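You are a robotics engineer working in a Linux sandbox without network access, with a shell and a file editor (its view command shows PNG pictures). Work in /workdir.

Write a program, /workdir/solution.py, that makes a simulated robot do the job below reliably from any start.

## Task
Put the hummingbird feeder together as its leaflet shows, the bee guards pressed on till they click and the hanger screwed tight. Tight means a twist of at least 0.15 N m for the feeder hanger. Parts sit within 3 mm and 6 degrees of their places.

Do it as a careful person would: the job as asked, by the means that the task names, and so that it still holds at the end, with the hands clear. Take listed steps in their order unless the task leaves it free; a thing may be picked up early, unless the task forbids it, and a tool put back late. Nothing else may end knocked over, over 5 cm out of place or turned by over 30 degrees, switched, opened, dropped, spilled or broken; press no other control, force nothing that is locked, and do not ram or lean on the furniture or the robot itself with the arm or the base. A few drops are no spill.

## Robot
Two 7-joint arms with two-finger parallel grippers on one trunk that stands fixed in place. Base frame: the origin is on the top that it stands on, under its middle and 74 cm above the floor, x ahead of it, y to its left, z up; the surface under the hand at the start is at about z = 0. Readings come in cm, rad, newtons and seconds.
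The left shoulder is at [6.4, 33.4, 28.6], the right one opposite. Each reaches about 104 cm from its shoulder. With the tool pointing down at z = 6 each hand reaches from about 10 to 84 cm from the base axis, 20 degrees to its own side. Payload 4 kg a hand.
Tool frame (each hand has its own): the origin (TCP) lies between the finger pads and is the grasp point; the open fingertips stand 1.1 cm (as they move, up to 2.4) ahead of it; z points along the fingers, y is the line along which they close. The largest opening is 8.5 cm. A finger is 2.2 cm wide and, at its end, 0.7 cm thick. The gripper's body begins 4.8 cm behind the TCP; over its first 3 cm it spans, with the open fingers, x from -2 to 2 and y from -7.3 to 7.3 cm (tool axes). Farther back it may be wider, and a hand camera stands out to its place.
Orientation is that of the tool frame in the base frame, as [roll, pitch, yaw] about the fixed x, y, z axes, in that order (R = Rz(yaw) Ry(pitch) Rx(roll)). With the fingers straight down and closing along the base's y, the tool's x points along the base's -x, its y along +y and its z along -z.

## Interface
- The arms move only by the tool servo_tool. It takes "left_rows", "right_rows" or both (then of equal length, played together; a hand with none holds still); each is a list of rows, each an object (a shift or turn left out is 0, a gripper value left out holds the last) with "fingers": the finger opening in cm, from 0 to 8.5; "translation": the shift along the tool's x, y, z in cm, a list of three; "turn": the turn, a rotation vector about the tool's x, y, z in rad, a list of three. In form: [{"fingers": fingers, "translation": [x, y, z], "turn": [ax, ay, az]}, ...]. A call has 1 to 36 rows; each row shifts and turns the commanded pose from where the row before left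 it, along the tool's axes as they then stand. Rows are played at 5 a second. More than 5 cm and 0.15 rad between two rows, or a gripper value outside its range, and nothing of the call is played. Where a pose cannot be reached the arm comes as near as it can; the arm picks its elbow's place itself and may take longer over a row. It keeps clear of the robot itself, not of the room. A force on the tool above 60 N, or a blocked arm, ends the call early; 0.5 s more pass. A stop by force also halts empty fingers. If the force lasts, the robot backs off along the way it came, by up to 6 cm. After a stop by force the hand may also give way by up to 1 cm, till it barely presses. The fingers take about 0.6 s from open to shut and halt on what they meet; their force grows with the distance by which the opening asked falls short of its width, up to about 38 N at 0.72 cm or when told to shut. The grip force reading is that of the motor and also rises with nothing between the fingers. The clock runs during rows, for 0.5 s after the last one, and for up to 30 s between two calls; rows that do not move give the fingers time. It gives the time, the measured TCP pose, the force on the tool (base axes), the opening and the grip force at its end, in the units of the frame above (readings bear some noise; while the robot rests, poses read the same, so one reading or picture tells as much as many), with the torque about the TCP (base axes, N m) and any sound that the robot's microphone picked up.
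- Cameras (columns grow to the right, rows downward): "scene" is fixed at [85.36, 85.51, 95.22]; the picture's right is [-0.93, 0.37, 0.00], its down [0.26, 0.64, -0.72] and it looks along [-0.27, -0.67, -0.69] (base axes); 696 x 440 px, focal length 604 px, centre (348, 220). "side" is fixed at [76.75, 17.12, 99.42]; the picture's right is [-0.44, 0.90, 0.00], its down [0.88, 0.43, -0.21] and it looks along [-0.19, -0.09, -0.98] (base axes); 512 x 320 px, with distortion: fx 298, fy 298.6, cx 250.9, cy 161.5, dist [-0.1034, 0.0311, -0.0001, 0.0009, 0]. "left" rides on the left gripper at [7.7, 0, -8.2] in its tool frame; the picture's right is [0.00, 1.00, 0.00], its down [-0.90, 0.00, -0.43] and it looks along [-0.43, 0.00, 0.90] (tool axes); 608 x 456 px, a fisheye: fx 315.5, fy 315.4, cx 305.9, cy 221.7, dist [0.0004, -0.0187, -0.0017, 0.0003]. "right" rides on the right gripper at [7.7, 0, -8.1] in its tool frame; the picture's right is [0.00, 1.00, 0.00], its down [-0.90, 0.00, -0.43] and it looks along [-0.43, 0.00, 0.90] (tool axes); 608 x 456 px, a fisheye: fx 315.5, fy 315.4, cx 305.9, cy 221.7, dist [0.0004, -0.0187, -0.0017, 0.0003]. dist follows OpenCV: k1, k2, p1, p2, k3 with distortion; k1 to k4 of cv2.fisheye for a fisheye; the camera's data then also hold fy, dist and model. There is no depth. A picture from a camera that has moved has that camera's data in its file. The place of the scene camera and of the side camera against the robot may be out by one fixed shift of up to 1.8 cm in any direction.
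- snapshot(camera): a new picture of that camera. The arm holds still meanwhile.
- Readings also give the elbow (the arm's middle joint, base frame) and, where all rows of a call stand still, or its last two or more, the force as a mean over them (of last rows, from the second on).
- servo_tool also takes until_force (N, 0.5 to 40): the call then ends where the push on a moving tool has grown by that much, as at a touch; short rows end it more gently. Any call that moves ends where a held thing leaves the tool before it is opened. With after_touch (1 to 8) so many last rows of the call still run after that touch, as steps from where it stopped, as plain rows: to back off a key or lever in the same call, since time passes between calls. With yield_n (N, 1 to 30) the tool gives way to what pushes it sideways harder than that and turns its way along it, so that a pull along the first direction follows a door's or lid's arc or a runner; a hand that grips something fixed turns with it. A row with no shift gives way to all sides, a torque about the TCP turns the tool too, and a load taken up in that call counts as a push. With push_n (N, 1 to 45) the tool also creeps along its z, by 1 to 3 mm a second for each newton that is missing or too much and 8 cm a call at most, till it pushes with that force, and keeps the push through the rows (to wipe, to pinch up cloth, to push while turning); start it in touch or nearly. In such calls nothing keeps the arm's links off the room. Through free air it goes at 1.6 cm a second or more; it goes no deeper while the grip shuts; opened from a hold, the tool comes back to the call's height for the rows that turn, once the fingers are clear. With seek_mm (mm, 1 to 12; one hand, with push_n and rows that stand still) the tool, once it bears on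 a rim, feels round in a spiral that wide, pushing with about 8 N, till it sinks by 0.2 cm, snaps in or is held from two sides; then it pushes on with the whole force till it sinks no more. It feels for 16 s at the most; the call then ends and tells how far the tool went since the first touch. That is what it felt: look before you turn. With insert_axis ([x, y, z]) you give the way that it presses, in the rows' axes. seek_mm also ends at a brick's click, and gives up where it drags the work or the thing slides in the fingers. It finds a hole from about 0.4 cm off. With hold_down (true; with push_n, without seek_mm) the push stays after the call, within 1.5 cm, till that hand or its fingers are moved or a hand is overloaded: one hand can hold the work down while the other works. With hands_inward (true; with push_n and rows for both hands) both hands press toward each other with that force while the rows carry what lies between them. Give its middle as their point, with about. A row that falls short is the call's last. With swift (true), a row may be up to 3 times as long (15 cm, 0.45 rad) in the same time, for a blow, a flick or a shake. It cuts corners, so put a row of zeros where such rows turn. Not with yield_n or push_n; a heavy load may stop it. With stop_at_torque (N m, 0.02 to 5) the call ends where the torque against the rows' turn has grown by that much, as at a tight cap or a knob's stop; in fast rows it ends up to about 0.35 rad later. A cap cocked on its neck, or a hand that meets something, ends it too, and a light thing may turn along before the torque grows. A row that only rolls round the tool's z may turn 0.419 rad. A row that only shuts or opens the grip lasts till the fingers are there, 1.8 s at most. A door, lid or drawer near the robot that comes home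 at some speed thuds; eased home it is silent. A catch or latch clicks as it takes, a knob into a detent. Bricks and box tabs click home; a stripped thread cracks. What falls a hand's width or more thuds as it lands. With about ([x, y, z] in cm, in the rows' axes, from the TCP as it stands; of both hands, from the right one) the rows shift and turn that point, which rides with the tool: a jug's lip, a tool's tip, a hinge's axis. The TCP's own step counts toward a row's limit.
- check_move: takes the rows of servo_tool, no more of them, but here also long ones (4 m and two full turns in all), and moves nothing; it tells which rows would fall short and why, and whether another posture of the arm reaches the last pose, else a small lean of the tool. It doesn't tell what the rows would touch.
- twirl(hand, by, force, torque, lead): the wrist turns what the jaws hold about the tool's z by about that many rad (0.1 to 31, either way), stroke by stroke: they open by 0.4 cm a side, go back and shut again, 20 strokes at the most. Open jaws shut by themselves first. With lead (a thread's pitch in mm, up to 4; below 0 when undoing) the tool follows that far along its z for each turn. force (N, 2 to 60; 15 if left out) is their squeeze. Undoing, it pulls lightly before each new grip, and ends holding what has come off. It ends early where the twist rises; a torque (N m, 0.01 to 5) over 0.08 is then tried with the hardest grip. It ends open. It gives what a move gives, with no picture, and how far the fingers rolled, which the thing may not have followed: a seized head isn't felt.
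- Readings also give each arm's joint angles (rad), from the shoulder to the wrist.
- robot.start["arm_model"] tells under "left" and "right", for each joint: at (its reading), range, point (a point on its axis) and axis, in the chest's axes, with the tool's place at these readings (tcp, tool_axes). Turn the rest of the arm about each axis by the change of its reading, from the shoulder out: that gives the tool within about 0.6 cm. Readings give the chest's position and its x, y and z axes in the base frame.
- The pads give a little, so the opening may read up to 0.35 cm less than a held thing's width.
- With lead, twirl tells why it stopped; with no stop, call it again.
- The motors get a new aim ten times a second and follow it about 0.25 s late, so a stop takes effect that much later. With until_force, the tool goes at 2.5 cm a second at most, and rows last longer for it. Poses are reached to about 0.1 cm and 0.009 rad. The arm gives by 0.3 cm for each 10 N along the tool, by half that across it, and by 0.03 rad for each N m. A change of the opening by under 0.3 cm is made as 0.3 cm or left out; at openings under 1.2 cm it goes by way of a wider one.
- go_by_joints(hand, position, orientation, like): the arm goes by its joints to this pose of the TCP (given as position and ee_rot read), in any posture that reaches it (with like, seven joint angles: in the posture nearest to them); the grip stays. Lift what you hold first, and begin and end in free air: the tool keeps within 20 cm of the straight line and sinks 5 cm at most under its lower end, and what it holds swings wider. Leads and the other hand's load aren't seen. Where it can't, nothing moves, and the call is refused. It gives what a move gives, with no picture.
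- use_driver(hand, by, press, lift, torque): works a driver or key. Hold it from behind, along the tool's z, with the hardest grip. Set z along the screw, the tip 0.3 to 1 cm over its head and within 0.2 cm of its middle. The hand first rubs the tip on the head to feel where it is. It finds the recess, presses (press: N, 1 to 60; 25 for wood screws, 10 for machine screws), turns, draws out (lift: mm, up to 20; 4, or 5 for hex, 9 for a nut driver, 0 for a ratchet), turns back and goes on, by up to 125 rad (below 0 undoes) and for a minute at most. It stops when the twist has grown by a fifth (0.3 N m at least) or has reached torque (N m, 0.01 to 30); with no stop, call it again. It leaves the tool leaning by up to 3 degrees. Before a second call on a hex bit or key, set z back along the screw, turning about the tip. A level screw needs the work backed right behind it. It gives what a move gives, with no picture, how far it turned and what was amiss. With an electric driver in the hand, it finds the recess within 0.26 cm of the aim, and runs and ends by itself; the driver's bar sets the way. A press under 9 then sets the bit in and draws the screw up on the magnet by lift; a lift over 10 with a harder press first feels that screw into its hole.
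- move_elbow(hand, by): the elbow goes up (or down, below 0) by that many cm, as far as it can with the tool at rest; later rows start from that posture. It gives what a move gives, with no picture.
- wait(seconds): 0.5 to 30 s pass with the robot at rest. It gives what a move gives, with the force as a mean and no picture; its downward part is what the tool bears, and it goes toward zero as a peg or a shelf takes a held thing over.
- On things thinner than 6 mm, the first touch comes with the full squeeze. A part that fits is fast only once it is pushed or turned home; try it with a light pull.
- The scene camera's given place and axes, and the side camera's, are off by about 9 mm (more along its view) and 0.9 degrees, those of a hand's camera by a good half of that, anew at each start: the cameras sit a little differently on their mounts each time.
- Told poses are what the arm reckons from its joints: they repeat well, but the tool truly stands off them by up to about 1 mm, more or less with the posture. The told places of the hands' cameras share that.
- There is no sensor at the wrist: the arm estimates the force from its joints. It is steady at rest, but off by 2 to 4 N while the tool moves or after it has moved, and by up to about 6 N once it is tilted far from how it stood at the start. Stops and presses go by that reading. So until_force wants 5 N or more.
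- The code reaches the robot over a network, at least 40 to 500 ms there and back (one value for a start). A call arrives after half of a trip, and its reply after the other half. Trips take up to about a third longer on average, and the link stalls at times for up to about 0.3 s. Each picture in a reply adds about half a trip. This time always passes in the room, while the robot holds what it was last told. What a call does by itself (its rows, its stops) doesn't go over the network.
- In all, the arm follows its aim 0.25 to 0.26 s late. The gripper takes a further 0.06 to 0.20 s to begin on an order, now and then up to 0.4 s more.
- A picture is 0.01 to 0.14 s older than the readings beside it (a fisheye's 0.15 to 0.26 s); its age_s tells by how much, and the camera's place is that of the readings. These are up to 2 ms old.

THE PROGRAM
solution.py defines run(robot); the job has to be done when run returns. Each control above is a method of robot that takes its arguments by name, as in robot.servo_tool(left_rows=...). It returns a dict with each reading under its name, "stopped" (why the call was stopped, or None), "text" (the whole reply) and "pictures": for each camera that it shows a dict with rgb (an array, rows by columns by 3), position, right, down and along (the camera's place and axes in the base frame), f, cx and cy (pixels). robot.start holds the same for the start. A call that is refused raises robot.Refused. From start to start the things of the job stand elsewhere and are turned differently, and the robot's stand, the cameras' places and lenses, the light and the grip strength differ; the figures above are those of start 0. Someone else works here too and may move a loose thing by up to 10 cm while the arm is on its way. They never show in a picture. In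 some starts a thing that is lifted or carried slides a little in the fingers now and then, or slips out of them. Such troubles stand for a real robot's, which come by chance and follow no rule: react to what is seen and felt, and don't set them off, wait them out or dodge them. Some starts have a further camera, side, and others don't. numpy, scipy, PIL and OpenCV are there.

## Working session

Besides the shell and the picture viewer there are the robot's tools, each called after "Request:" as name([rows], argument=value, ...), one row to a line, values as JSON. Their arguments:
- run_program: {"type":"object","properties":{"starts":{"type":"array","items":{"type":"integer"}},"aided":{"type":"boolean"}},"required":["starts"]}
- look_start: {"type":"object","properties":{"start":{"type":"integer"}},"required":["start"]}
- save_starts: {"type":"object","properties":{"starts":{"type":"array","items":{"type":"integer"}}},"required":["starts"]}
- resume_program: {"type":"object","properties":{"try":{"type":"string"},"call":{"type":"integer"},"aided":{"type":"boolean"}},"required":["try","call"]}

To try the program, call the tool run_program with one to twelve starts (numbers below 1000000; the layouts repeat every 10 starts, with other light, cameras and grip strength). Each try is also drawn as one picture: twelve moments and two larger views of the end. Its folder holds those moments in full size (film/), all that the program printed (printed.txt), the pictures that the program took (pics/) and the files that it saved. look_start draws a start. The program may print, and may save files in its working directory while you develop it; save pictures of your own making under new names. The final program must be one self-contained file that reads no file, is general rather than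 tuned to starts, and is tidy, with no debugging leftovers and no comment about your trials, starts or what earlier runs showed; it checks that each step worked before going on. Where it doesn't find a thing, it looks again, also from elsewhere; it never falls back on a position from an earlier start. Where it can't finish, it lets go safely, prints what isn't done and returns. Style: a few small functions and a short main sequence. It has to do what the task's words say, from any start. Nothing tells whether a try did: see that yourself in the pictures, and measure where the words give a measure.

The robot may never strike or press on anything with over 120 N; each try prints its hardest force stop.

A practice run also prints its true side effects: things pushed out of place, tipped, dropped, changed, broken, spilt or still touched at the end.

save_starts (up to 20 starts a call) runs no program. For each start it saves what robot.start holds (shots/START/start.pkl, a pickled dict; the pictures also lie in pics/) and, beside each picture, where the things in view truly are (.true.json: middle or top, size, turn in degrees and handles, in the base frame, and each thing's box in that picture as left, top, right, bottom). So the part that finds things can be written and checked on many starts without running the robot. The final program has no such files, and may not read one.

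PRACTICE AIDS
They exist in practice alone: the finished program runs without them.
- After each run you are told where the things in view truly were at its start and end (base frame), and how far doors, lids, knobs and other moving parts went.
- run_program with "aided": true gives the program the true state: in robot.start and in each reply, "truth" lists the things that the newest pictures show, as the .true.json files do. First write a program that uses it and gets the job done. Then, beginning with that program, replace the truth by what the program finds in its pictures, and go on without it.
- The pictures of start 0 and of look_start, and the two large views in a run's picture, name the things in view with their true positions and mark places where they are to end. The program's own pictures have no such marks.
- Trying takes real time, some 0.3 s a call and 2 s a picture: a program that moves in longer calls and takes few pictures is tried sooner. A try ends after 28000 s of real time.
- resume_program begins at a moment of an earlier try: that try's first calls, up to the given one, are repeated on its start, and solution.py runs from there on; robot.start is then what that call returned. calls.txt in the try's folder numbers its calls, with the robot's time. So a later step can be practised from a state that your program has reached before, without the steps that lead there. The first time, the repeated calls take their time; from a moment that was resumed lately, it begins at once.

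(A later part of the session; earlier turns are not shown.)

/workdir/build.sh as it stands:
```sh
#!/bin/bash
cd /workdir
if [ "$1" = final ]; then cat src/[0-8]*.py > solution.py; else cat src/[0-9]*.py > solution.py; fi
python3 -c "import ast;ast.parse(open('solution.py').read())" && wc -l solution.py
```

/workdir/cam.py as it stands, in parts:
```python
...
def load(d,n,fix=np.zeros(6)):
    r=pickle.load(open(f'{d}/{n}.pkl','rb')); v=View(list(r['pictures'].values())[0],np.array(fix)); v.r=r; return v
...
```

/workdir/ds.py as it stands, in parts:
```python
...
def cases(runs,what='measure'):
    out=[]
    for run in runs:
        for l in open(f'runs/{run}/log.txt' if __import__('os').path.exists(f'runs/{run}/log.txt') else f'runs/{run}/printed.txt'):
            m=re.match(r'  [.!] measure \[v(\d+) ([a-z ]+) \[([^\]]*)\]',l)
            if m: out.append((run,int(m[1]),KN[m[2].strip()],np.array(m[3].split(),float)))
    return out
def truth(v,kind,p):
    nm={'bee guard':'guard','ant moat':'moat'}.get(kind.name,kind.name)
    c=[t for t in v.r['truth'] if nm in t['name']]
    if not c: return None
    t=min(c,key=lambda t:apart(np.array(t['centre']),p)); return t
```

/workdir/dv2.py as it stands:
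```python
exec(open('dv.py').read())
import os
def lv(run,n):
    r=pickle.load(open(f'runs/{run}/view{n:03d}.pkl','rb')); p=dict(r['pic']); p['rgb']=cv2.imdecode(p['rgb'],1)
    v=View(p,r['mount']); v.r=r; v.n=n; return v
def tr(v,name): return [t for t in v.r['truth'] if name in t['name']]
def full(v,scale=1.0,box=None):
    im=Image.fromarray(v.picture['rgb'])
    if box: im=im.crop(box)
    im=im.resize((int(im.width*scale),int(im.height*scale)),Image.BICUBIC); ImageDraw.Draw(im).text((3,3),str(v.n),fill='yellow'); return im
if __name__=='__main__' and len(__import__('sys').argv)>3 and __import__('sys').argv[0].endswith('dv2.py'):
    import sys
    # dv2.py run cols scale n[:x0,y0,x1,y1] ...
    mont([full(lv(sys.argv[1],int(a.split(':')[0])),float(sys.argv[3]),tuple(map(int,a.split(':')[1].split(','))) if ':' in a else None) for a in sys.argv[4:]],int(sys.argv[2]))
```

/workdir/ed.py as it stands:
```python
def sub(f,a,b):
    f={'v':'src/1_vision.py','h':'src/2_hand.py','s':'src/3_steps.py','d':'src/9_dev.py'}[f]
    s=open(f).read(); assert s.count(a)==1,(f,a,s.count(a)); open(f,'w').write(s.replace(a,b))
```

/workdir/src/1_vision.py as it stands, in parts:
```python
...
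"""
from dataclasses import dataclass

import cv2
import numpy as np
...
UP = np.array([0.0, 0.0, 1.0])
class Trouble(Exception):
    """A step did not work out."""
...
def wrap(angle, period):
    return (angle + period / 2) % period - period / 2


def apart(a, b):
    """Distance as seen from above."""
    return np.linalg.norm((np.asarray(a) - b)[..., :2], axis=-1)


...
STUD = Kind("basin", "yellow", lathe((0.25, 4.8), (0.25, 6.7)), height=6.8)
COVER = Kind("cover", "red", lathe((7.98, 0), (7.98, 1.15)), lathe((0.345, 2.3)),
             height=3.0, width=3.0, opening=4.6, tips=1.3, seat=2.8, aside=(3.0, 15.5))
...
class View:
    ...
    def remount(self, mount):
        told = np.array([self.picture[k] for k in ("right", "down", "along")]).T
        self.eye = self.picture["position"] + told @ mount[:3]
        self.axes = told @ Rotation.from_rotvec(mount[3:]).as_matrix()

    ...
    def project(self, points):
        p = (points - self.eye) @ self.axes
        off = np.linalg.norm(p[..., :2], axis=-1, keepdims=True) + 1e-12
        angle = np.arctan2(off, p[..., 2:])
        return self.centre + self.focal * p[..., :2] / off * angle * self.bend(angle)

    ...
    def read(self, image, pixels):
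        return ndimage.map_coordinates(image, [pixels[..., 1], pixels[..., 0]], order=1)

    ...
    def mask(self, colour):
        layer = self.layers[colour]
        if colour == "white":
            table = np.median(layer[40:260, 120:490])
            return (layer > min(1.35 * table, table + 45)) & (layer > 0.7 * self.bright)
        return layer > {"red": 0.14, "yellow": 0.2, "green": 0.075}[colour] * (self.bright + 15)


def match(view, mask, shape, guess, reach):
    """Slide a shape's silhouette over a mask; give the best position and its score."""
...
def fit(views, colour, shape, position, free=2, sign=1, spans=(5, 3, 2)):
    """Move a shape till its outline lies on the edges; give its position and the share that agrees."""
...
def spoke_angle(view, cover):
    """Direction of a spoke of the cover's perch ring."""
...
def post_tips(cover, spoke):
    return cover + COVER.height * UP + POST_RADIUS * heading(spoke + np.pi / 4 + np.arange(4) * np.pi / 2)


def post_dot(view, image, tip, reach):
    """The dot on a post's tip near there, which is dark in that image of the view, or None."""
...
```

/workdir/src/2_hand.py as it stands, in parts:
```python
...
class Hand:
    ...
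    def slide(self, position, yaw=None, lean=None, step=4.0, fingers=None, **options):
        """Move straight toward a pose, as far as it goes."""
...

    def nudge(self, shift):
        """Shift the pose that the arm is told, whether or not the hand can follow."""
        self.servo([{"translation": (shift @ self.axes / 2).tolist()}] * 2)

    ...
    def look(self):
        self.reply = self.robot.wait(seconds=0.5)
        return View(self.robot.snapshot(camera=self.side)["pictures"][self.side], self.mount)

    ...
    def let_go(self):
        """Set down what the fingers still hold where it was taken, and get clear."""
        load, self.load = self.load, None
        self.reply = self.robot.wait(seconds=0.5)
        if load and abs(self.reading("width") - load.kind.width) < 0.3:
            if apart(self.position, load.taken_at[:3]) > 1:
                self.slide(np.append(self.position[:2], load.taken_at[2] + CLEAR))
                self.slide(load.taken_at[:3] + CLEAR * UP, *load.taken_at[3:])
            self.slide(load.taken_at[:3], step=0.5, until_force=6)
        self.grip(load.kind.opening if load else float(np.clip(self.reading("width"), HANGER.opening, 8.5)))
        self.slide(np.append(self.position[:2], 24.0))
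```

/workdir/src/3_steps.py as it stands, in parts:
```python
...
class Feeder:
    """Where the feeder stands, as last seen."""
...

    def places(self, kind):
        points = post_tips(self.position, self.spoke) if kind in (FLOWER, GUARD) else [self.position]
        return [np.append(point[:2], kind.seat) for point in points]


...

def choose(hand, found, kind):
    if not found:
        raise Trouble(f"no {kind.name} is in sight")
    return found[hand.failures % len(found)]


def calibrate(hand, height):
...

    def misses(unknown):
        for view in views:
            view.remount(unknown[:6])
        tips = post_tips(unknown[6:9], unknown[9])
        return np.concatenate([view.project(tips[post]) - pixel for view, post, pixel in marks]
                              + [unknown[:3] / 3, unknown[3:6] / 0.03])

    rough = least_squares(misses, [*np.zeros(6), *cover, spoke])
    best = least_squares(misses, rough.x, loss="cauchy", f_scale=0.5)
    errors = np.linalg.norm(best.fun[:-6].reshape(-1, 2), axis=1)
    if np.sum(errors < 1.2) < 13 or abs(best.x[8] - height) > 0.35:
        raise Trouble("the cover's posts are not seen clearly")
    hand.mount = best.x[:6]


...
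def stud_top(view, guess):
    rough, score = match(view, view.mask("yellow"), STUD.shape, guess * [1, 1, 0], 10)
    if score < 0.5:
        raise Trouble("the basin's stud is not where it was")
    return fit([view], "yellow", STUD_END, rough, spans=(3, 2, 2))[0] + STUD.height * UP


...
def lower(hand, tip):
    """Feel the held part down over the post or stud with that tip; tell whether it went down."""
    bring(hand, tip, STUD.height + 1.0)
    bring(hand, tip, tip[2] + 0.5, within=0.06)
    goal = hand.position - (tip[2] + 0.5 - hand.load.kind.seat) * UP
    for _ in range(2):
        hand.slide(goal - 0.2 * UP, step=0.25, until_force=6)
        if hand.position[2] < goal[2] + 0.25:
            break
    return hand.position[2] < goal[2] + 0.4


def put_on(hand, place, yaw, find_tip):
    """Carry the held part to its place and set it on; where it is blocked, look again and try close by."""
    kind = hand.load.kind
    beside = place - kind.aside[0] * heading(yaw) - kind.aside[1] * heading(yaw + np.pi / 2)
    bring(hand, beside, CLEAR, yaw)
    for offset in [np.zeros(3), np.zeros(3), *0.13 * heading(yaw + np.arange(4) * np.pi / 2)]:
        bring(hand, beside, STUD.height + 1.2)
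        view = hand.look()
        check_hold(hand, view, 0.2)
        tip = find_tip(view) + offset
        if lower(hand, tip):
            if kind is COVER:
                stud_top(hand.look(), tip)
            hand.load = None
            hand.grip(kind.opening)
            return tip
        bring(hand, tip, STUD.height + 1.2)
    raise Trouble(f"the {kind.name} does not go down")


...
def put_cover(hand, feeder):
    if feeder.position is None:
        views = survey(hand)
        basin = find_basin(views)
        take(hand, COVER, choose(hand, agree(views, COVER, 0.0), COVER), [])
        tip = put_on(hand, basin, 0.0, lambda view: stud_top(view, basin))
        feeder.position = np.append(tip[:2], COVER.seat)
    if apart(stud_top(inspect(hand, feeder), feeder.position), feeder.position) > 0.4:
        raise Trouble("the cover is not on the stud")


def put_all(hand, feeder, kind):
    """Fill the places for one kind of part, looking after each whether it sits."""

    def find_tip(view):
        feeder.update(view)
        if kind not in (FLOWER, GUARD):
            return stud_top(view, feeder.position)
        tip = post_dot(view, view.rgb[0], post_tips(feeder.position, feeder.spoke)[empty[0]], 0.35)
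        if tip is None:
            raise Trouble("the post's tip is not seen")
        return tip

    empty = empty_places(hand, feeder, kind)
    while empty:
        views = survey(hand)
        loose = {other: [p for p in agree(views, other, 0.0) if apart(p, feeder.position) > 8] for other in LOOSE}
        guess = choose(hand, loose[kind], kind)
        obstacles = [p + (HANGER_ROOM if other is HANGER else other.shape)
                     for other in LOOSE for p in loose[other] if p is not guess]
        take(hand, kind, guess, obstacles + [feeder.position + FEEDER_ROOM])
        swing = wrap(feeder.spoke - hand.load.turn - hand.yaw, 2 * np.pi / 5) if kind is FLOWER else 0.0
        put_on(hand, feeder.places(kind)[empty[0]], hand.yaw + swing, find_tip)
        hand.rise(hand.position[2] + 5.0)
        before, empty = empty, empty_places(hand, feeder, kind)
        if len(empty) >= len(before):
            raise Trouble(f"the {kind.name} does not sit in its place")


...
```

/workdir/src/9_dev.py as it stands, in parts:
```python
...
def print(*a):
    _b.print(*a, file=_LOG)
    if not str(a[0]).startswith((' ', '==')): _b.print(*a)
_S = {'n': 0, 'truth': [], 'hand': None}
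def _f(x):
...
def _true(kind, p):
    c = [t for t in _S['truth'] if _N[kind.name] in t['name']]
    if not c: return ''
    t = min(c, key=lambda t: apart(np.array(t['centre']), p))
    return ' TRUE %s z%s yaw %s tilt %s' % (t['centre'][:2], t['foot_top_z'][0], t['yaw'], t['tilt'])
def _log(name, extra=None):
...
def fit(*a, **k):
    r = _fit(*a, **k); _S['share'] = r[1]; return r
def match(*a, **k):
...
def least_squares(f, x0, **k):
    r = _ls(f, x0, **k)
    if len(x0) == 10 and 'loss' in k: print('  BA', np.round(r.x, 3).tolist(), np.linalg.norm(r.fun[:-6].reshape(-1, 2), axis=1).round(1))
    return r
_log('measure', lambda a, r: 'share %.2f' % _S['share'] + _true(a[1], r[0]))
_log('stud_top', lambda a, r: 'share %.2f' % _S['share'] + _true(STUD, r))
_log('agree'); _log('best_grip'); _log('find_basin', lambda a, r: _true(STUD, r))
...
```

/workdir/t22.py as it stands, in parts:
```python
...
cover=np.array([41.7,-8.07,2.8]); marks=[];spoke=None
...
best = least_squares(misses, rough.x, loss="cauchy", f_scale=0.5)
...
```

View /workdir/v/a.png

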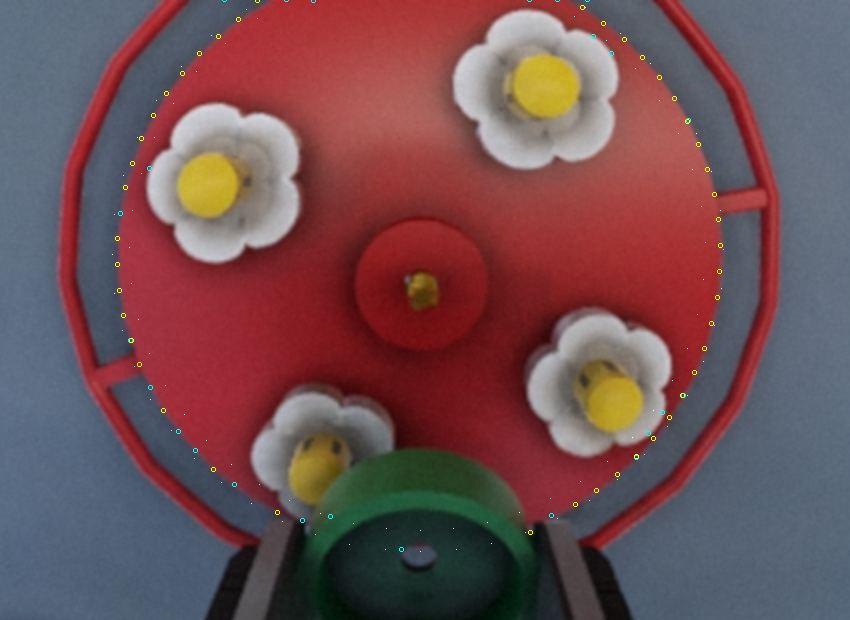

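```bash
cd /workdir; grep -H "BA" runs/020_start*/log.txt | cut -c1-170 | sed 's#runs/020_##;s#/log.txt##'; for s in 19 22 24 25 26 27 28 29; do echo -n "$s: "; grep inspect runs/020_start$s/log.txt | grep -o "share [0-9.]*" | head -6 | tr '\n' ' '; echo; done; python3 - <<'EOF'
import json,glob
for s in range(10):
    t=json.load(open(f'shots/{s}/pics/000_scene.true.json')) if glob.glob(f'shots/{s}/pics/000_scene.true.json') else json.load(open(glob.glob(f'shots/{s}/**/*scene*.true.json',recursive=True)[0]))
    t=t if isinstance(t,list) else t.get('things',t)
    print(s,[(x['name'].split()[-1],x.get('size')) for x in t if any(k in x['name'] for k in('cover','moat','hanger','basin'))])
EOF
```

```text
start19:  BA [0.246, -0.149, -0.34, -0.011, 0.003, -0.003, 53.353, -27.808, -0.14, 0.232] [0.1 0.1 0.1 0.3 0.1 0.3 0.2 0.1 0.4 0.4 0.1 0.3 0.2 0.1 0.4 0.
start19:  BA [-0.028, 0.041, -0.281, -0.003, -0.009, 0.007, 50.012, -5.294, 2.631, 0.248] [0.1 0.4 0.3 0.1 0.1 0.1 0.5 0.2 0.2 0.2 0.3 0.3 0.2 0.1 0.2 0.
start22:  BA [-0.281, 0.369, -0.842, -0.006, 0.004, -0.003, 42.859, -29.564, 0.037, 1.378] [0.2 0.4 0.4 0.3 0.3 0.1 0.1 0.2 0.6 0.7 0.9 0.8 0.3 0.2 0.3 0
start22:  BA [0.405, 0.047, -0.165, -0.006, -0.004, 0.001, 45.401, -2.761, 2.787, 1.358] [0.6 0.3 0.2 0.2 0.  0.1 0.3 0.1 0.3 0.1 0.3 0.6 0.1 0.3 0.3 0.1
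start24:  BA [-0.193, 0.06, 1.046, -0.008, -0.001, -0.005, 47.503, -29.864, 0.083, 1.084] [0.3 0.1 0.1 0.4 0.1 0.2 0.3 0.2 0.3 0.3 0.2 0.1 0.1 0.1 0.3 0.
start24:  BA [-0.111, -0.102, -0.398, 0.002, 0.0, -0.012, 45.612, -4.479, 2.942, 1.112] [0.2 0.1 0.1 0.3 0.1 0.2 0.3 0.2 0.1 0.3 0.2 0.2 0.2 0.2 0.2 0.1 
start25:  BA [0.27, 0.178, -0.342, 0.005, -0.003, 0.006, 45.535, -31.255, -0.11, 0.503] [0.3 0.3 0.4 0.5 0.2 0.1 0.3 0.  0.2 0.2 0.2 0.1 0.1 0.1 0.1 0.2 
start25:  BA [-0.801, -0.086, 0.093, 0.008, 0.006, -0.004, 47.881, -4.288, 2.879, 0.488] [0.6 0.2 0.2 0.4 0.3 0.5 0.4 0.2 0.2 0.  0.1 0.3 0.1 0.4 0.1 0. 
start26:  BA [-0.293, 0.248, 0.164, -0.001, 0.006, -0.01, 50.355, -30.929, -0.02, 0.601] [0.3 0.5 0.3 0.3 0.1 0.1 0.1 0.3 0.2 0.4 0.  0.1 0.2 0.2 0.2 0.4
start26:  BA [-0.225, 0.271, -0.779, 0.004, -0.002, -0.003, 45.892, -3.227, 2.858, 0.589] [0.1 0.3 0.6 0.4 0.2 0.3 0.3 0.1 0.5 0.1 0.6 0.3 0.  0.2 0.2 0.
start27:  BA [0.033, -0.183, -1.153, -0.003, -0.001, 0.005, 53.389, -28.821, 0.005, 1.517] [0.2 0.4 0.2 0.2 0.3 0.4 0.2 0.2 0.3 0.3 0.3 0.3 0.  0.1 0.1 0
start27:  BA [0.346, -0.363, -0.455, 0.009, -0.002, -0.001, 45.453, -5.719, 2.787, 1.5] [0.1 0.4 0.1 0.1 0.2 0.1 0.1 0.1 0.1 0.1 0.1 0.1 0.1 0.1 0.1 0.1 
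start28:  BA [0.368, 0.114, 0.051, -0.009, -0.008, 0.003, 44.749, -29.898, -0.044, 0.269] [0.3 0.3 0.4 0.5 0.1 0.1 0.5 0.2 0.  0.2 0.1 0.4 0.2 0.1 0.1 0.
start28:  BA [-0.353, -0.068, 0.859, -0.006, -0.007, -0.003, 47.79, -5.341, 2.715, 0.279] [0.3 0.1 0.1 0.2 0.4 0.4 0.4 0.1 0.3 0.2 0.2 0.2 0.1 0.3 0.2 0.
start29:  BA [0.295, 0.171, -0.232, -0.004, -0.005, 0.002, 53.332, -27.832, 0.104, 0.238] [0.3 0.3 0.1 0.3 0.  0.2 0.3 0.3 0.4 0.4 0.2 0.2 0.1 0.5 0.2 0.
start29:  BA [-0.22, -0.137, -0.562, -0.001, 0.001, 0.005, 49.891, -5.089, 3.035, 0.252] [0.5 0.1 0.2 0.6 0.  0.1 0.1 0.2 0.3 0.2 0.1 0.1 0.1 0.3 0.2 0.3
19: share 0.79 share 0.67 share 0.74 share 0.69 share 0.69 share 0.65 
22: share 1.00 share 1.00 share 1.00 share 0.99 share 0.99 share 0.96 
24: share 1.00 share 1.00 share 1.00 share 1.00 share 0.97 share 0.99 
25: share 0.89 share 1.00 share 1.00 share 0.97 share 0.96 share 0.97 
26: share 1.00 share 1.00 share 1.00 share 0.99 share 0.99 share 0.99 
27: share 1.00 share 1.00 share 1.00 share 0.99 share 0.96 share 0.97 
28: share 1.00 share 0.97 share 1.00 share 0.99 share 0.96 share 0.90 
29: share 1.00 share 1.00 share 1.00 share 0.97 share 0.96 share 0.96 
0 [('basin', [14.8, 14.8, 6.8]), ('cover', [20.6, 20.6, 3.0]), ('moat', [4.8, 4.8, 1.7]), ('hanger', [2.9, 2.7, 10.6])]
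1 [('basin', [14.8, 14.8, 6.8]), ('cover', [20.6, 20.6, 3.0]), ('moat', [4.8, 4.8, 1.7]), ('hanger', [2.9, 2.7, 10.6])]
2 [('basin', [14.8, 14.8, 6.8]), ('cover', [20.6, 20.6, 3.0]), ('moat', [4.8, 4.8, 1.7]), ('hanger', [2.9, 2.7, 10.6])]
3 [('basin', [14.8, 14.8, 6.8]), ('cover', [20.6, 20.6, 3.0]), ('moat', [4.8, 4.8, 1.7]), ('hanger', [2.9, 2.7, 10.6])]
4 [('basin', [14.8, 14.8, 6.8]), ('cover', [20.6, 20.6, 3.0]), ('moat', [4.8, 4.8, 1.7]), ('hanger', [2.9, 2.7, 10.6])]
5 [('basin', [14.8, 14.8, 6.8]), ('cover', [20.6, 20.6, 3.0]), ('moat', [4.8, 4.8, 1.7]), ('hanger', [2.9, 2.7, 10.6])]
6 [('basin', [14.8, 14.8, 6.8]), ('cover', [20.6, 20.6, 3.0]), ('moat', [4.8, 4.8, 1.7]), ('hanger', [2.9, 2.7, 10.6])]
7 [('basin', [14.8, 14.8, 6.8]), ('cover', [20.6, 20.6, 3.0]), ('moat', [4.8, 4.8, 1.7]), ('hanger', [2.9, 2.7, 10.6])]
8 [('basin', [14.8, 14.8, 6.8]), ('cover', [20.6, 20.6, 3.0]), ('moat', [4.8, 4.8, 1.7]), ('hanger', [2.9, 2.7, 10.6])]
9 [('basin', [14.8, 14.8, 6.8]), ('cover', [20.6, 20.6, 3.0]), ('moat', [4.8, 4.8, 1.7]), ('hanger', [2.9, 2.7, 10.6])]
```

```bash
cd /workdir; cat ds.py; grep -n -E "^==|BA" runs/020_start19/log.txt | head -8 | cut -c1-80; sed -n 1,12p runs/020_start19/log.txt | cut -c1-160; sed -n 12,24p runs/020_start19/log.txt | cut -c1-160
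```

```text
exec(open('dv2.py').read())
import re
KN={k.name:k for k in (COVER,FLOWER,GUARD,MOAT,HANGER,STUD)}
def cases(runs,what='measure'):
    out=[]
    for run in runs:
        for l in open(f'runs/{run}/log.txt' if __import__('os').path.exists(f'runs/{run}/log.txt') else f'runs/{run}/printed.txt'):
            m=re.match(r'  [.!] measure \[v(\d+) ([a-z ]+) \[([^\]]*)\]',l)
            if m: out.append((run,int(m[1]),KN[m[2].strip()],np.array(m[3].split(),float)))
    return out
def truth(v,kind,p):
    nm={'bee guard':'guard','ant moat':'moat'}.get(kind.name,kind.name)
    c=[t for t in v.r['truth'] if nm in t['name']]
    if not c: return None
    t=min(c,key=lambda t:apart(np.array(t['centre']),p)); return t
1:== 0.0 calibrate [0.00]
3:  BA [0.246, -0.149, -0.34, -0.011, 0.003, -0.003, 53.353, -27.808, -0.14, 0.2
4:== 39.5 put_cover [F]
20:== 94.1 park []
21:== 97.0 calibrate [2.80]
23:  BA [-0.028, 0.041, -0.281, -0.003, -0.009, 0.007, 50.012, -5.294, 2.631, 0.
24:== 138.9 put_all [F flower]
105:== 340.8 put_all [F bee guard]
== 0.0 calibrate [0.00]
  . agree [[v1 v2 v3] cover 0.00] -> [[ 53.43 -27.31   0.  ]] 
  BA [0.246, -0.149, -0.34, -0.011, 0.003, -0.003, 53.353, -27.808, -0.14, 0.232] [0.1 0.1 0.1 0.3 0.1 0.3 0.2 0.1 0.4 0.4 0.1 0.3 0.2 0.1 0.4 0.1 0.1 0.2 0.3 0
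== 39.5 put_cover [F]
  . agree [[v9 v10 v11] basin 0.00] -> [[ 27.49 -15.22   0.  ] [ 27.05 -22.91   0.  ] [26.53  1.12  0.  ] [28.94 10.97  0.  ] [49.98 -5.33  0.  ] [25.99 -9.31  
  . find_basin [[v9 v10 v11]] -> [49.98 -5.33  0.  ]  TRUE [49.8, -5.3] z0.0 yaw 98.0 tilt 0
  . agree [[v9 v10 v11] cover 0.00] -> [[ 53.35 -27.68   0.  ]] 
  . measure [v12 cover [ 53.35 -27.83  -0.  ]] -> [[ 53.35 -27.81  -0.  ] 0.00] share 1.00 TRUE [53.3, -27.8] z0.0 yaw 104.0 tilt 0
  . best_grip [cover [ 53.35 -27.81  -0.  ] 0.00 []] -> [0.00 0.00] 
  . measure [v13 cover [ 53.35 -27.81  -0.  ]] -> [[ 53.32 -27.81  -0.  ] 0.00] share 1.00 TRUE [53.3, -27.8] z0.0 yaw 104.0 tilt 0
  . measure [v14 cover [ 53.32 -27.81  -0.  ]] -> [[ 53.32 -27.78  -0.  ] 0.00] share 1.00 TRUE [53.3, -27.8] z0.0 yaw 104.0 tilt 0
  . check_hold [R v14 0.35] -> None off [-0.   -0.03  3.7 ] turn 0.00 w 2.91
  . check_hold [R v14 0.35] -> None off [-0.   -0.03  3.7 ] turn 0.00 w 2.91
  . measure [v15 cover [ 47.   -20.89   8.06]] -> [[ 47.02 -20.86   8.06] 0.00] share 1.00 TRUE [47.0, -20.9] z8.0 yaw 104.0 tilt 1
  . check_hold [R v15 0.20] -> None off [ 0.01 -0.05  3.7 ] turn 0.00 w 2.88
  . stud_top [v15 [49.98 -5.33  0.  ]] -> [49.93 -5.32  6.8 ] share 0.94 TRUE [49.8, -5.3] z0.0 yaw 98.0 tilt 0
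  . lower [R [49.93 -5.32  6.8 ]] -> True [49.94 -5.28  2.78]
  . stud_top [v16 [49.93 -5.32  6.8 ]] -> [49.9 -5.3  6.8] share 0.61 TRUE [49.9, -5.3] z0.0 yaw 98.0 tilt 0
  . inspect [R F] -> v17 [49.91 -5.32  2.8 ] spoke 14.5 share 0.79 TRUE [49.9, -5.3] z2.8 yaw 105.0 tilt 0
  . stud_top [v17 [49.91 -5.32  2.8 ]] -> [49.95 -5.31  6.8 ] share 1.00 TRUE [49.9, -5.3] z0.0 yaw 98.0 tilt 0
== 94.1 park []
== 97.0 calibrate [2.80]
  . agree [[v18 v19 v20] cover 2.80] -> [[50.21 -5.4   2.8 ]] 
  BA [-0.028, 0.041, -0.281, -0.003, -0.009, 0.007, 50.012, -5.294, 2.631, 0.248] [0.1 0.4 0.3 0.1 0.1 0.1 0.5 0.2 0.2 0.2 0.3 0.3 0.2 0.1 0.2 0.2 0.1 0.1 0.  0
== 138.9 put_all [F flower]
```

```bash
cd /workdir; cat > t41.py <<'EOF'
exec(open('ds.py').read())
import sys
def recal(run,fixz):
    L=open(f'runs/{run}/log.txt' if os.path.exists(f'runs/{run}/log.txt') else f'runs/{run}/printed.txt').read().split('\n')
    out={}
    for i,l in enumerate(L):
        if l.startswith('  BA'):
            m=re.match(r'  \. agree \[\[v\d+ v\d+ v(\d+)\] cover ([\d.]+)\] -> \[\[([^\]]*)\]',L[i-1]); n=int(m[1]); h=float(m[2]); cover=np.array(m[3].split(),float)
            views,marks,spoke=[],[],None
            for k in range(1,6):
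                view=lv(run,n+k); view.remount(np.zeros(6))
                rough,_=match(view,view.mask('red'),COVER.shape,cover,30)
                seen,share=fit([view],'red',COVER.shape,rough,free=3,spans=(12,8,4,2))
                angle=spoke_angle(view,seen); spoke=angle if spoke is None else spoke+wrap(angle-spoke,np.pi/2)
                dots=[post_dot(view,view.layers['red'],tip,0.4) for tip in post_tips(seen,spoke)]
                marks+=[(view,p,view.project(d)) for p,d in enumerate(dots) if d is not None]; views.append(view)
            def misses(u):
                for v in views: v.remount(u[:6])
                tips=post_tips(np.append(u[6:8],h),u[8])
                return np.concatenate([v.project(tips[p])-px for v,p,px in marks]+[u[:3]/3,u[3:6]/0.03])
            r=least_squares(misses,[*np.zeros(6),*cover[:2],spoke]); b=least_squares(misses,r.x,loss='cauchy',f_scale=0.5)
            e=np.linalg.norm(b.fun[:-6].reshape(-1,2),axis=1)
            out[view.r['side']]=b.x[:6]; print(run,view.r['side'],'n ok',(e<1.2).sum(),'med',np.median(e).round(2),b.x[:6].round(3))
    return out,L
for run in sys.argv[1:]:
    M,L=recal(run,True)
    res={}
    for _,n,kind,g in cases([run]):
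        v=lv(run,n); t=truth(v,kind,g)
        if t is None or apart(np.array(t['centre']),g)>0.6: continue
        for j,mt in enumerate((v.r['mount'],M[v.r['side']])):
            v.remount(mt)
            p,s=fit([v],kind.colour,kind.shape,g) if kind.hole is None else fit([v],kind.colour,kind.hole,g,sign=-1,spans=(4,3,2))
            res.setdefault(kind.name,[[],[]])[j].append((apart(p,np.array(t['centre'])),s))
    for l in L:
        m=re.match(r'  \. check_hold \[L v(\d+) 0.20',l) or re.match(r'  \. inspect \[L F\] -> v(\d+)',l)
        if m:
            v=lv(run,int(m[1])); t=tr(v,'cover')
            if not t: continue
            g=np.array([*t[0]['centre'][:2],2.8])
            for j,mt in enumerate((v.r['mount'],M['left'])):
                v.remount(mt); p,s=fit([v],'red',COVER.shape,g,spans=(12,5,3)); res.setdefault('F-'+l.split()[1][:4],[[],[]])[j].append((apart(p,g),s))
    print('   ',' | '.join('%s e %.2f>%.2f s %.2f>%.2f'%(k[:6],np.mean(a,0)[0],np.mean(b,0)[0],np.min(a,0)[1],np.min(b,0)[1]) for k,(a,b) in res.items()),flush=True)
EOF
(python3 t41.py 020_start19 020_start22 020_start24 020_start25 > o1.txt 2>&1 &  python3 t41.py 020_start26 020_start27 020_start28 020_start29 > o2.txt 2>&1; wait); cat o1.txt o2.txt
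```

```text
020_start19 right n ok 20 med 0.23 [ 0.242 -0.123 -0.467 -0.012  0.003 -0.006]
020_start19 left n ok 20 med 0.26 [-0.026  0.079 -0.421 -0.005 -0.009  0.003]
    cover e 0.04>0.05 s 1.00>0.99 | flower e 0.15>0.09 s 1.00>1.00 | bee gu e 0.16>0.09 s 0.54>0.62 | ant mo e 0.13>0.06 s 0.58>0.78 | F-insp e 0.06>0.08 s 0.64>0.97 | F-chec e 0.11>0.06 s 0.31>0.60
020_start22 right n ok 20 med 0.33 [-0.282  0.362 -0.808 -0.005  0.003 -0.003]
020_start22 left n ok 20 med 0.23 [ 0.405  0.05  -0.177 -0.006 -0.004  0.001]
    cover e 0.27>0.25 s 1.00>1.00 | flower e 0.15>0.15 s 0.96>0.96 | bee gu e 0.12>0.12 s 0.60>0.60 | ant mo e 0.14>0.15 s 0.74>0.75 | hanger e 0.08>0.08 s 0.74>0.72 | F-insp e 0.13>0.14 s 0.96>0.96 | F-chec e 0.15>0.15 s 0.61>0.61
020_start24 right n ok 19 med 0.23 [-0.191  0.043  1.118 -0.007 -0.001 -0.003]
020_start24 left n ok 19 med 0.25 [-0.111 -0.13  -0.276  0.003 -0.    -0.009]
    cover e 0.14>0.10 s 0.68>0.85 | flower e 0.19>0.13 s 0.64>0.68 | bee gu e 0.10>0.06 s 0.60>0.38 | ant mo e 0.08>0.05 s 0.46>0.86 | F-insp e 0.11>0.09 s 0.97>0.99 | F-chec e 0.10>0.09 s 0.64>0.64
020_start25 right n ok 19 med 0.23 [ 0.273  0.201 -0.437  0.004 -0.003  0.003]
020_start25 left n ok 20 med 0.21 [-0.802 -0.102  0.159  0.009  0.006 -0.002]
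    cover e 0.12>0.17 s 1.00>1.00 | flower e 0.20>0.17 s 0.67>0.68 | bee gu e 0.13>0.12 s 0.32>0.32 | F-insp e 0.18>0.17 s 0.96>0.97 | F-chec e 0.18>0.18 s 0.61>0.60
020_start26 right n ok 19 med 0.17 [-0.292  0.252  0.147 -0.002  0.006 -0.011]
020_start26 left n ok 19 med 0.25 [-0.227  0.261 -0.729  0.005 -0.002 -0.002]
    cover e 0.10>0.10 s 1.00>1.00 | flower e 0.09>0.10 s 1.00>1.00 | bee gu e 0.11>0.12 s 0.69>0.68 | ant mo e 0.08>0.10 s 0.82>0.86 | hanger e 0.09>0.09 s 0.88>0.86 | F-insp e 0.11>0.11 s 0.97>0.97 | F-chec e 0.11>0.11 s 0.62>0.64
020_start27 right n ok 20 med 0.19 [ 0.033 -0.183 -1.149 -0.003 -0.001  0.005]
020_start27 left n ok 20 med 0.12 [ 0.348 -0.35  -0.463  0.01  -0.003 -0.001]
    cover e 0.12>0.11 s 1.00>1.00 | flower e 0.08>0.09 s 1.00>1.00 | bee gu e 0.09>0.09 s 0.67>0.67 | ant mo e 0.09>0.10 s 0.79>0.78 | hanger e 0.10>0.10 s 0.71>0.71 | F-insp e 0.12>0.12 s 0.96>0.96 | F-chec e 0.14>0.14 s 0.69>0.69
020_start28 right n ok 20 med 0.24 [ 0.37   0.124  0.013 -0.009 -0.008  0.002]
020_start28 left n ok 20 med 0.22 [-0.358 -0.054  0.784 -0.007 -0.006 -0.005]
    cover e 0.09>0.11 s 1.00>1.00 | flower e 0.05>0.05 s 0.99>0.99 | bee gu e 0.06>0.05 s 0.54>0.79 | ant mo e 0.05>0.05 s 0.71>0.65 | hanger e 0.04>0.06 s 0.78>0.79 | F-insp e 0.06>0.06 s 0.90>0.94 | F-chec e 0.09>0.06 s 0.32>0.60
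020_start29 right n ok 20 med 0.28 [ 0.291  0.143 -0.143 -0.003 -0.005  0.004]
020_start29 left n ok 20 med 0.37 [-0.221 -0.208 -0.361  0.     0.001  0.01 ]
    cover e 0.07>0.04 s 0.93>1.00 | flower e 0.14>0.05 s 0.71>0.72 | bee gu e 0.11>0.06 s 0.76>0.68 | ant mo e 0.08>0.04 s 0.44>0.86 | hanger e 0.16>0.10 s 0.57>0.56 | F-insp e 0.10>0.07 s 0.93>0.96 | F-chec e 0.12>0.07 s 0.35>0.64
```

```bash
cd /workdir; grep -E " 3(4[5-9]|5[0-9]|60)\.[0-9] s" runs/020_start25/calls.txt; python3 - <<'EOF'
import pickle
d=pickle.load(open('runs/020_start25/view056.pkl','rb')); print(d['mount'].tolist(), d['tcp'], d['yaw'])
EOF
grep -n -B6 "does not reach" runs/020_start24/log.txt | cut -c1-150 | tail -8; grep -h "shifted" -B2 runs/0{16,18}_*/printed.txt runs/020*/log.txt | grep -E "measure" | cut -c1-190
```

```text
224 347.6 s servo_tool
225 348.8 s wait
226 349.1 s snapshot
227 351.4 s servo_tool
228 353.3 s servo_tool
229 354.5 s wait
230 354.8 s snapshot
231 357.3 s servo_tool
232 358.7 s servo_tool
233 360.0 s wait
[-0.8012724060443823, -0.08644199330297113, 0.0926892200583776, 0.007948645069095601, 0.006272586798784621, -0.0035272840617524897] [58.49 21.41  2.56] 0.06140837295606705
313-  . agree [[v135 v136 v137] ant moat 0.00] -> [] 
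314-  . agree [[v135 v136 v137] hanger 0.00] -> [[32.39 21.5  -0.  ]] 
315-put_all: no ant moat is in sight
316-  . after let_go v138 []
317-  . inspect [L F] -> v139 [ 47.43 -14.45   2.8 ] spoke -1.2 share 0.96
318-  . seated v139 ant moat False score 0.00 off 0.91 
319:put_all: the left hand does not reach there
  . measure [v43 flower [ 34.73 -12.38   7.96]] -> [[ 34.29 -12.51   7.96] -0.39] share 0.64 TRUE [34.9, -12.2] z8.5 yaw 91.0 tilt 0
  . measure [v50 flower [37.14 -6.32  8.07]] -> [[36.85 -6.3   8.07] -0.23] share 0.83 TRUE [37.2, -6.3] z8.4 yaw 80.0 tilt 0
  . measure [v48 flower [39.32 -3.13  7.94]] -> [[39.11 -3.25  7.94] 0.16] share 0.83 TRUE [39.3, -3.1] z8.2 yaw 100.0 tilt 1
  . measure [v160 hanger [48.94 -8.86  8.01]] -> [[48.88 -9.12  8.01] 1.29] share 0.56 TRUE [49.0, -8.8] z7.6 yaw 76.0 tilt 5
```

```bash
cd /workdir; cat > e2.py <<'EOF'
exec(open('ed.py').read())
sub('s','tips = post_tips(unknown[6:9], unknown[9])','tips = post_tips(np.append(unknown[6:8], height), unknown[8])')
sub('s','[*np.zeros(6), *cover, spoke]','[*np.zeros(6), *cover[:2], spoke]')
sub('s','    if np.sum(errors < 1.2) < 13 or abs(best.x[8] - height) > 0.35:','    if np.sum(errors < 1.2) < 13:')
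sub('d','len(x0) == 10','len(x0) == 9')
sub('s','''    def places(self, kind):''','''    def confirm(self, view):
        """See from close by that nobody has moved it since the last look."""
        position, share = fit([view], "red", COVER.shape, self.position, spans=(8, 5, 3))
        if share < 0.15 or apart(position, self.position) > 0.5:
            raise Trouble("the feeder has been moved")

    def places(self, kind):''')
sub('s','''def choose(hand, found, kind):
    if not found:''','''def choose(hand, found, kind):
    """One of the found parts that is clear of the other arm; another one after each failure."""
    found = [position for position in found if position[1] * hand.outward > -22]
    if not found:''')
sub('s','def put_on(hand, place, yaw, find_tip):','def put_on(hand, place, yaw, find_tip, confirm):')
sub('s','''            if kind is COVER:
                stud_top(hand.look(), tip)
''','''            confirm(hand.look())
''')
sub('s','''        tip = put_on(hand, basin, 0.0, lambda view: stud_top(view, basin))
''','''        find_stud = partial(stud_top, guess=basin)
        tip = put_on(hand, basin, 0.0, find_stud, find_stud)
''')
sub('s','hand.yaw + swing, find_tip)','hand.yaw + swing, find_tip, feeder.confirm)')
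sub('v','from dataclasses import dataclass\n','from dataclasses import dataclass\nfrom functools import partial\n')
sub('s','''    for _ in range(2):
        hand.slide(goal - 0.2 * UP, step=0.25, until_force=6)
        if hand.position[2] < goal[2] + 0.25:
            break
''','''    hand.feel_down(goal)
''')
sub('h','''    def nudge(self''','''    def feel_down(self, position):
        """Sink gently to a place, or onto what is in the way; a first touch may be the reading's noise."""
        for _ in range(2):
            self.slide(position - 0.2 * UP, step=0.25, until_force=6)
            if self.position[2] < position[2] + 0.25:
                break

    def nudge(self''')
sub('h','''            self.slide(load.taken_at[:3], step=0.5, until_force=6)
''','''            self.slide(load.taken_at[:3] + UP, step=1.0, until_force=10)
            self.feel_down(load.taken_at[:3])
''')
sub('d',"_log('stud_top', lambda a, r: 'share %.2f' % _S['share'] + _true(STUD, r))","""_log('stud_top', lambda a, r: 'share %.2f score %.2f' % (_S['share'], _S['score']) + _true(STUD, r))
_cf = Feeder.confirm
def _confirm(self, view):
    try: _cf(self, view)
    finally: print('  . confirm', _f(view), 'share %.2f off %.2f' % (_S['share'], apart(_S['fpos'], self.position)), _true(COVER, self.position))
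Feeder.confirm = _confirm""")
sub('d',"_S['share'] = r[1]; return r","_S['share'] = r[1]; _S['fpos'] = r[0]; return r")
EOF
python3 e2.py; ./build.sh; grep -n "stud_top \[v" runs/020_start2[2-9]/log.txt | grep -E "v16 " | cut -c1-150
```

```text
881 solution.py
runs/020_start22/log.txt:18:  . stud_top [v16 [45.28 -2.95  6.8 ]] -> [45.28 -2.87  6.8 ] share 0.78 TRUE [45.5, -2.7] z0.0 yaw 98.0 tilt 0
runs/020_start24/log.txt:18:  . stud_top [v16 [45.51 -4.47  6.8 ]] -> [45.47 -4.5   6.8 ] share 0.88 TRUE [45.7, -4.5] z0.0 yaw 98.0 tilt 0
runs/020_start25/log.txt:17:  . stud_top [v16 [47.95 -4.31  6.8 ]] -> [47.95 -4.25  6.8 ] share 0.69 TRUE [47.9, -4.2] z0.0 yaw 61.0 tilt 0
runs/020_start26/log.txt:17:  . stud_top [v16 [45.68 -3.1   6.8 ]] -> [45.68 -3.12  6.8 ] share 0.83 TRUE [45.8, -3.2] z0.0 yaw 90.0 tilt 0
runs/020_start27/log.txt:18:  . stud_top [v16 [45.4  -5.68  6.8 ]] -> [45.42 -5.65  6.8 ] share 0.72 TRUE [45.5, -5.7] z0.0 yaw 68.0 tilt 0
runs/020_start28/log.txt:18:  . stud_top [v16 [47.82 -5.34  6.8 ]] -> [47.75 -5.4   6.8 ] share 0.74 TRUE [47.8, -5.4] z0.0 yaw 122.0 tilt 0
runs/020_start29/log.txt:18:  . stud_top [v16 [49.82 -5.12  6.8 ]] -> [49.82 -5.11  6.8 ] share 0.72 TRUE [49.9, -5.2] z0.0 yaw 98.0 tilt 0
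```

```bash
cd /workdir; python3 - <<'EOF'
exec(open('ed.py').read())
sub('s','guess * [1, 1, 0], 10)','guess * [1, 1, 0], 14)')
EOF
./build.sh
```

```text
881 solution.py
```

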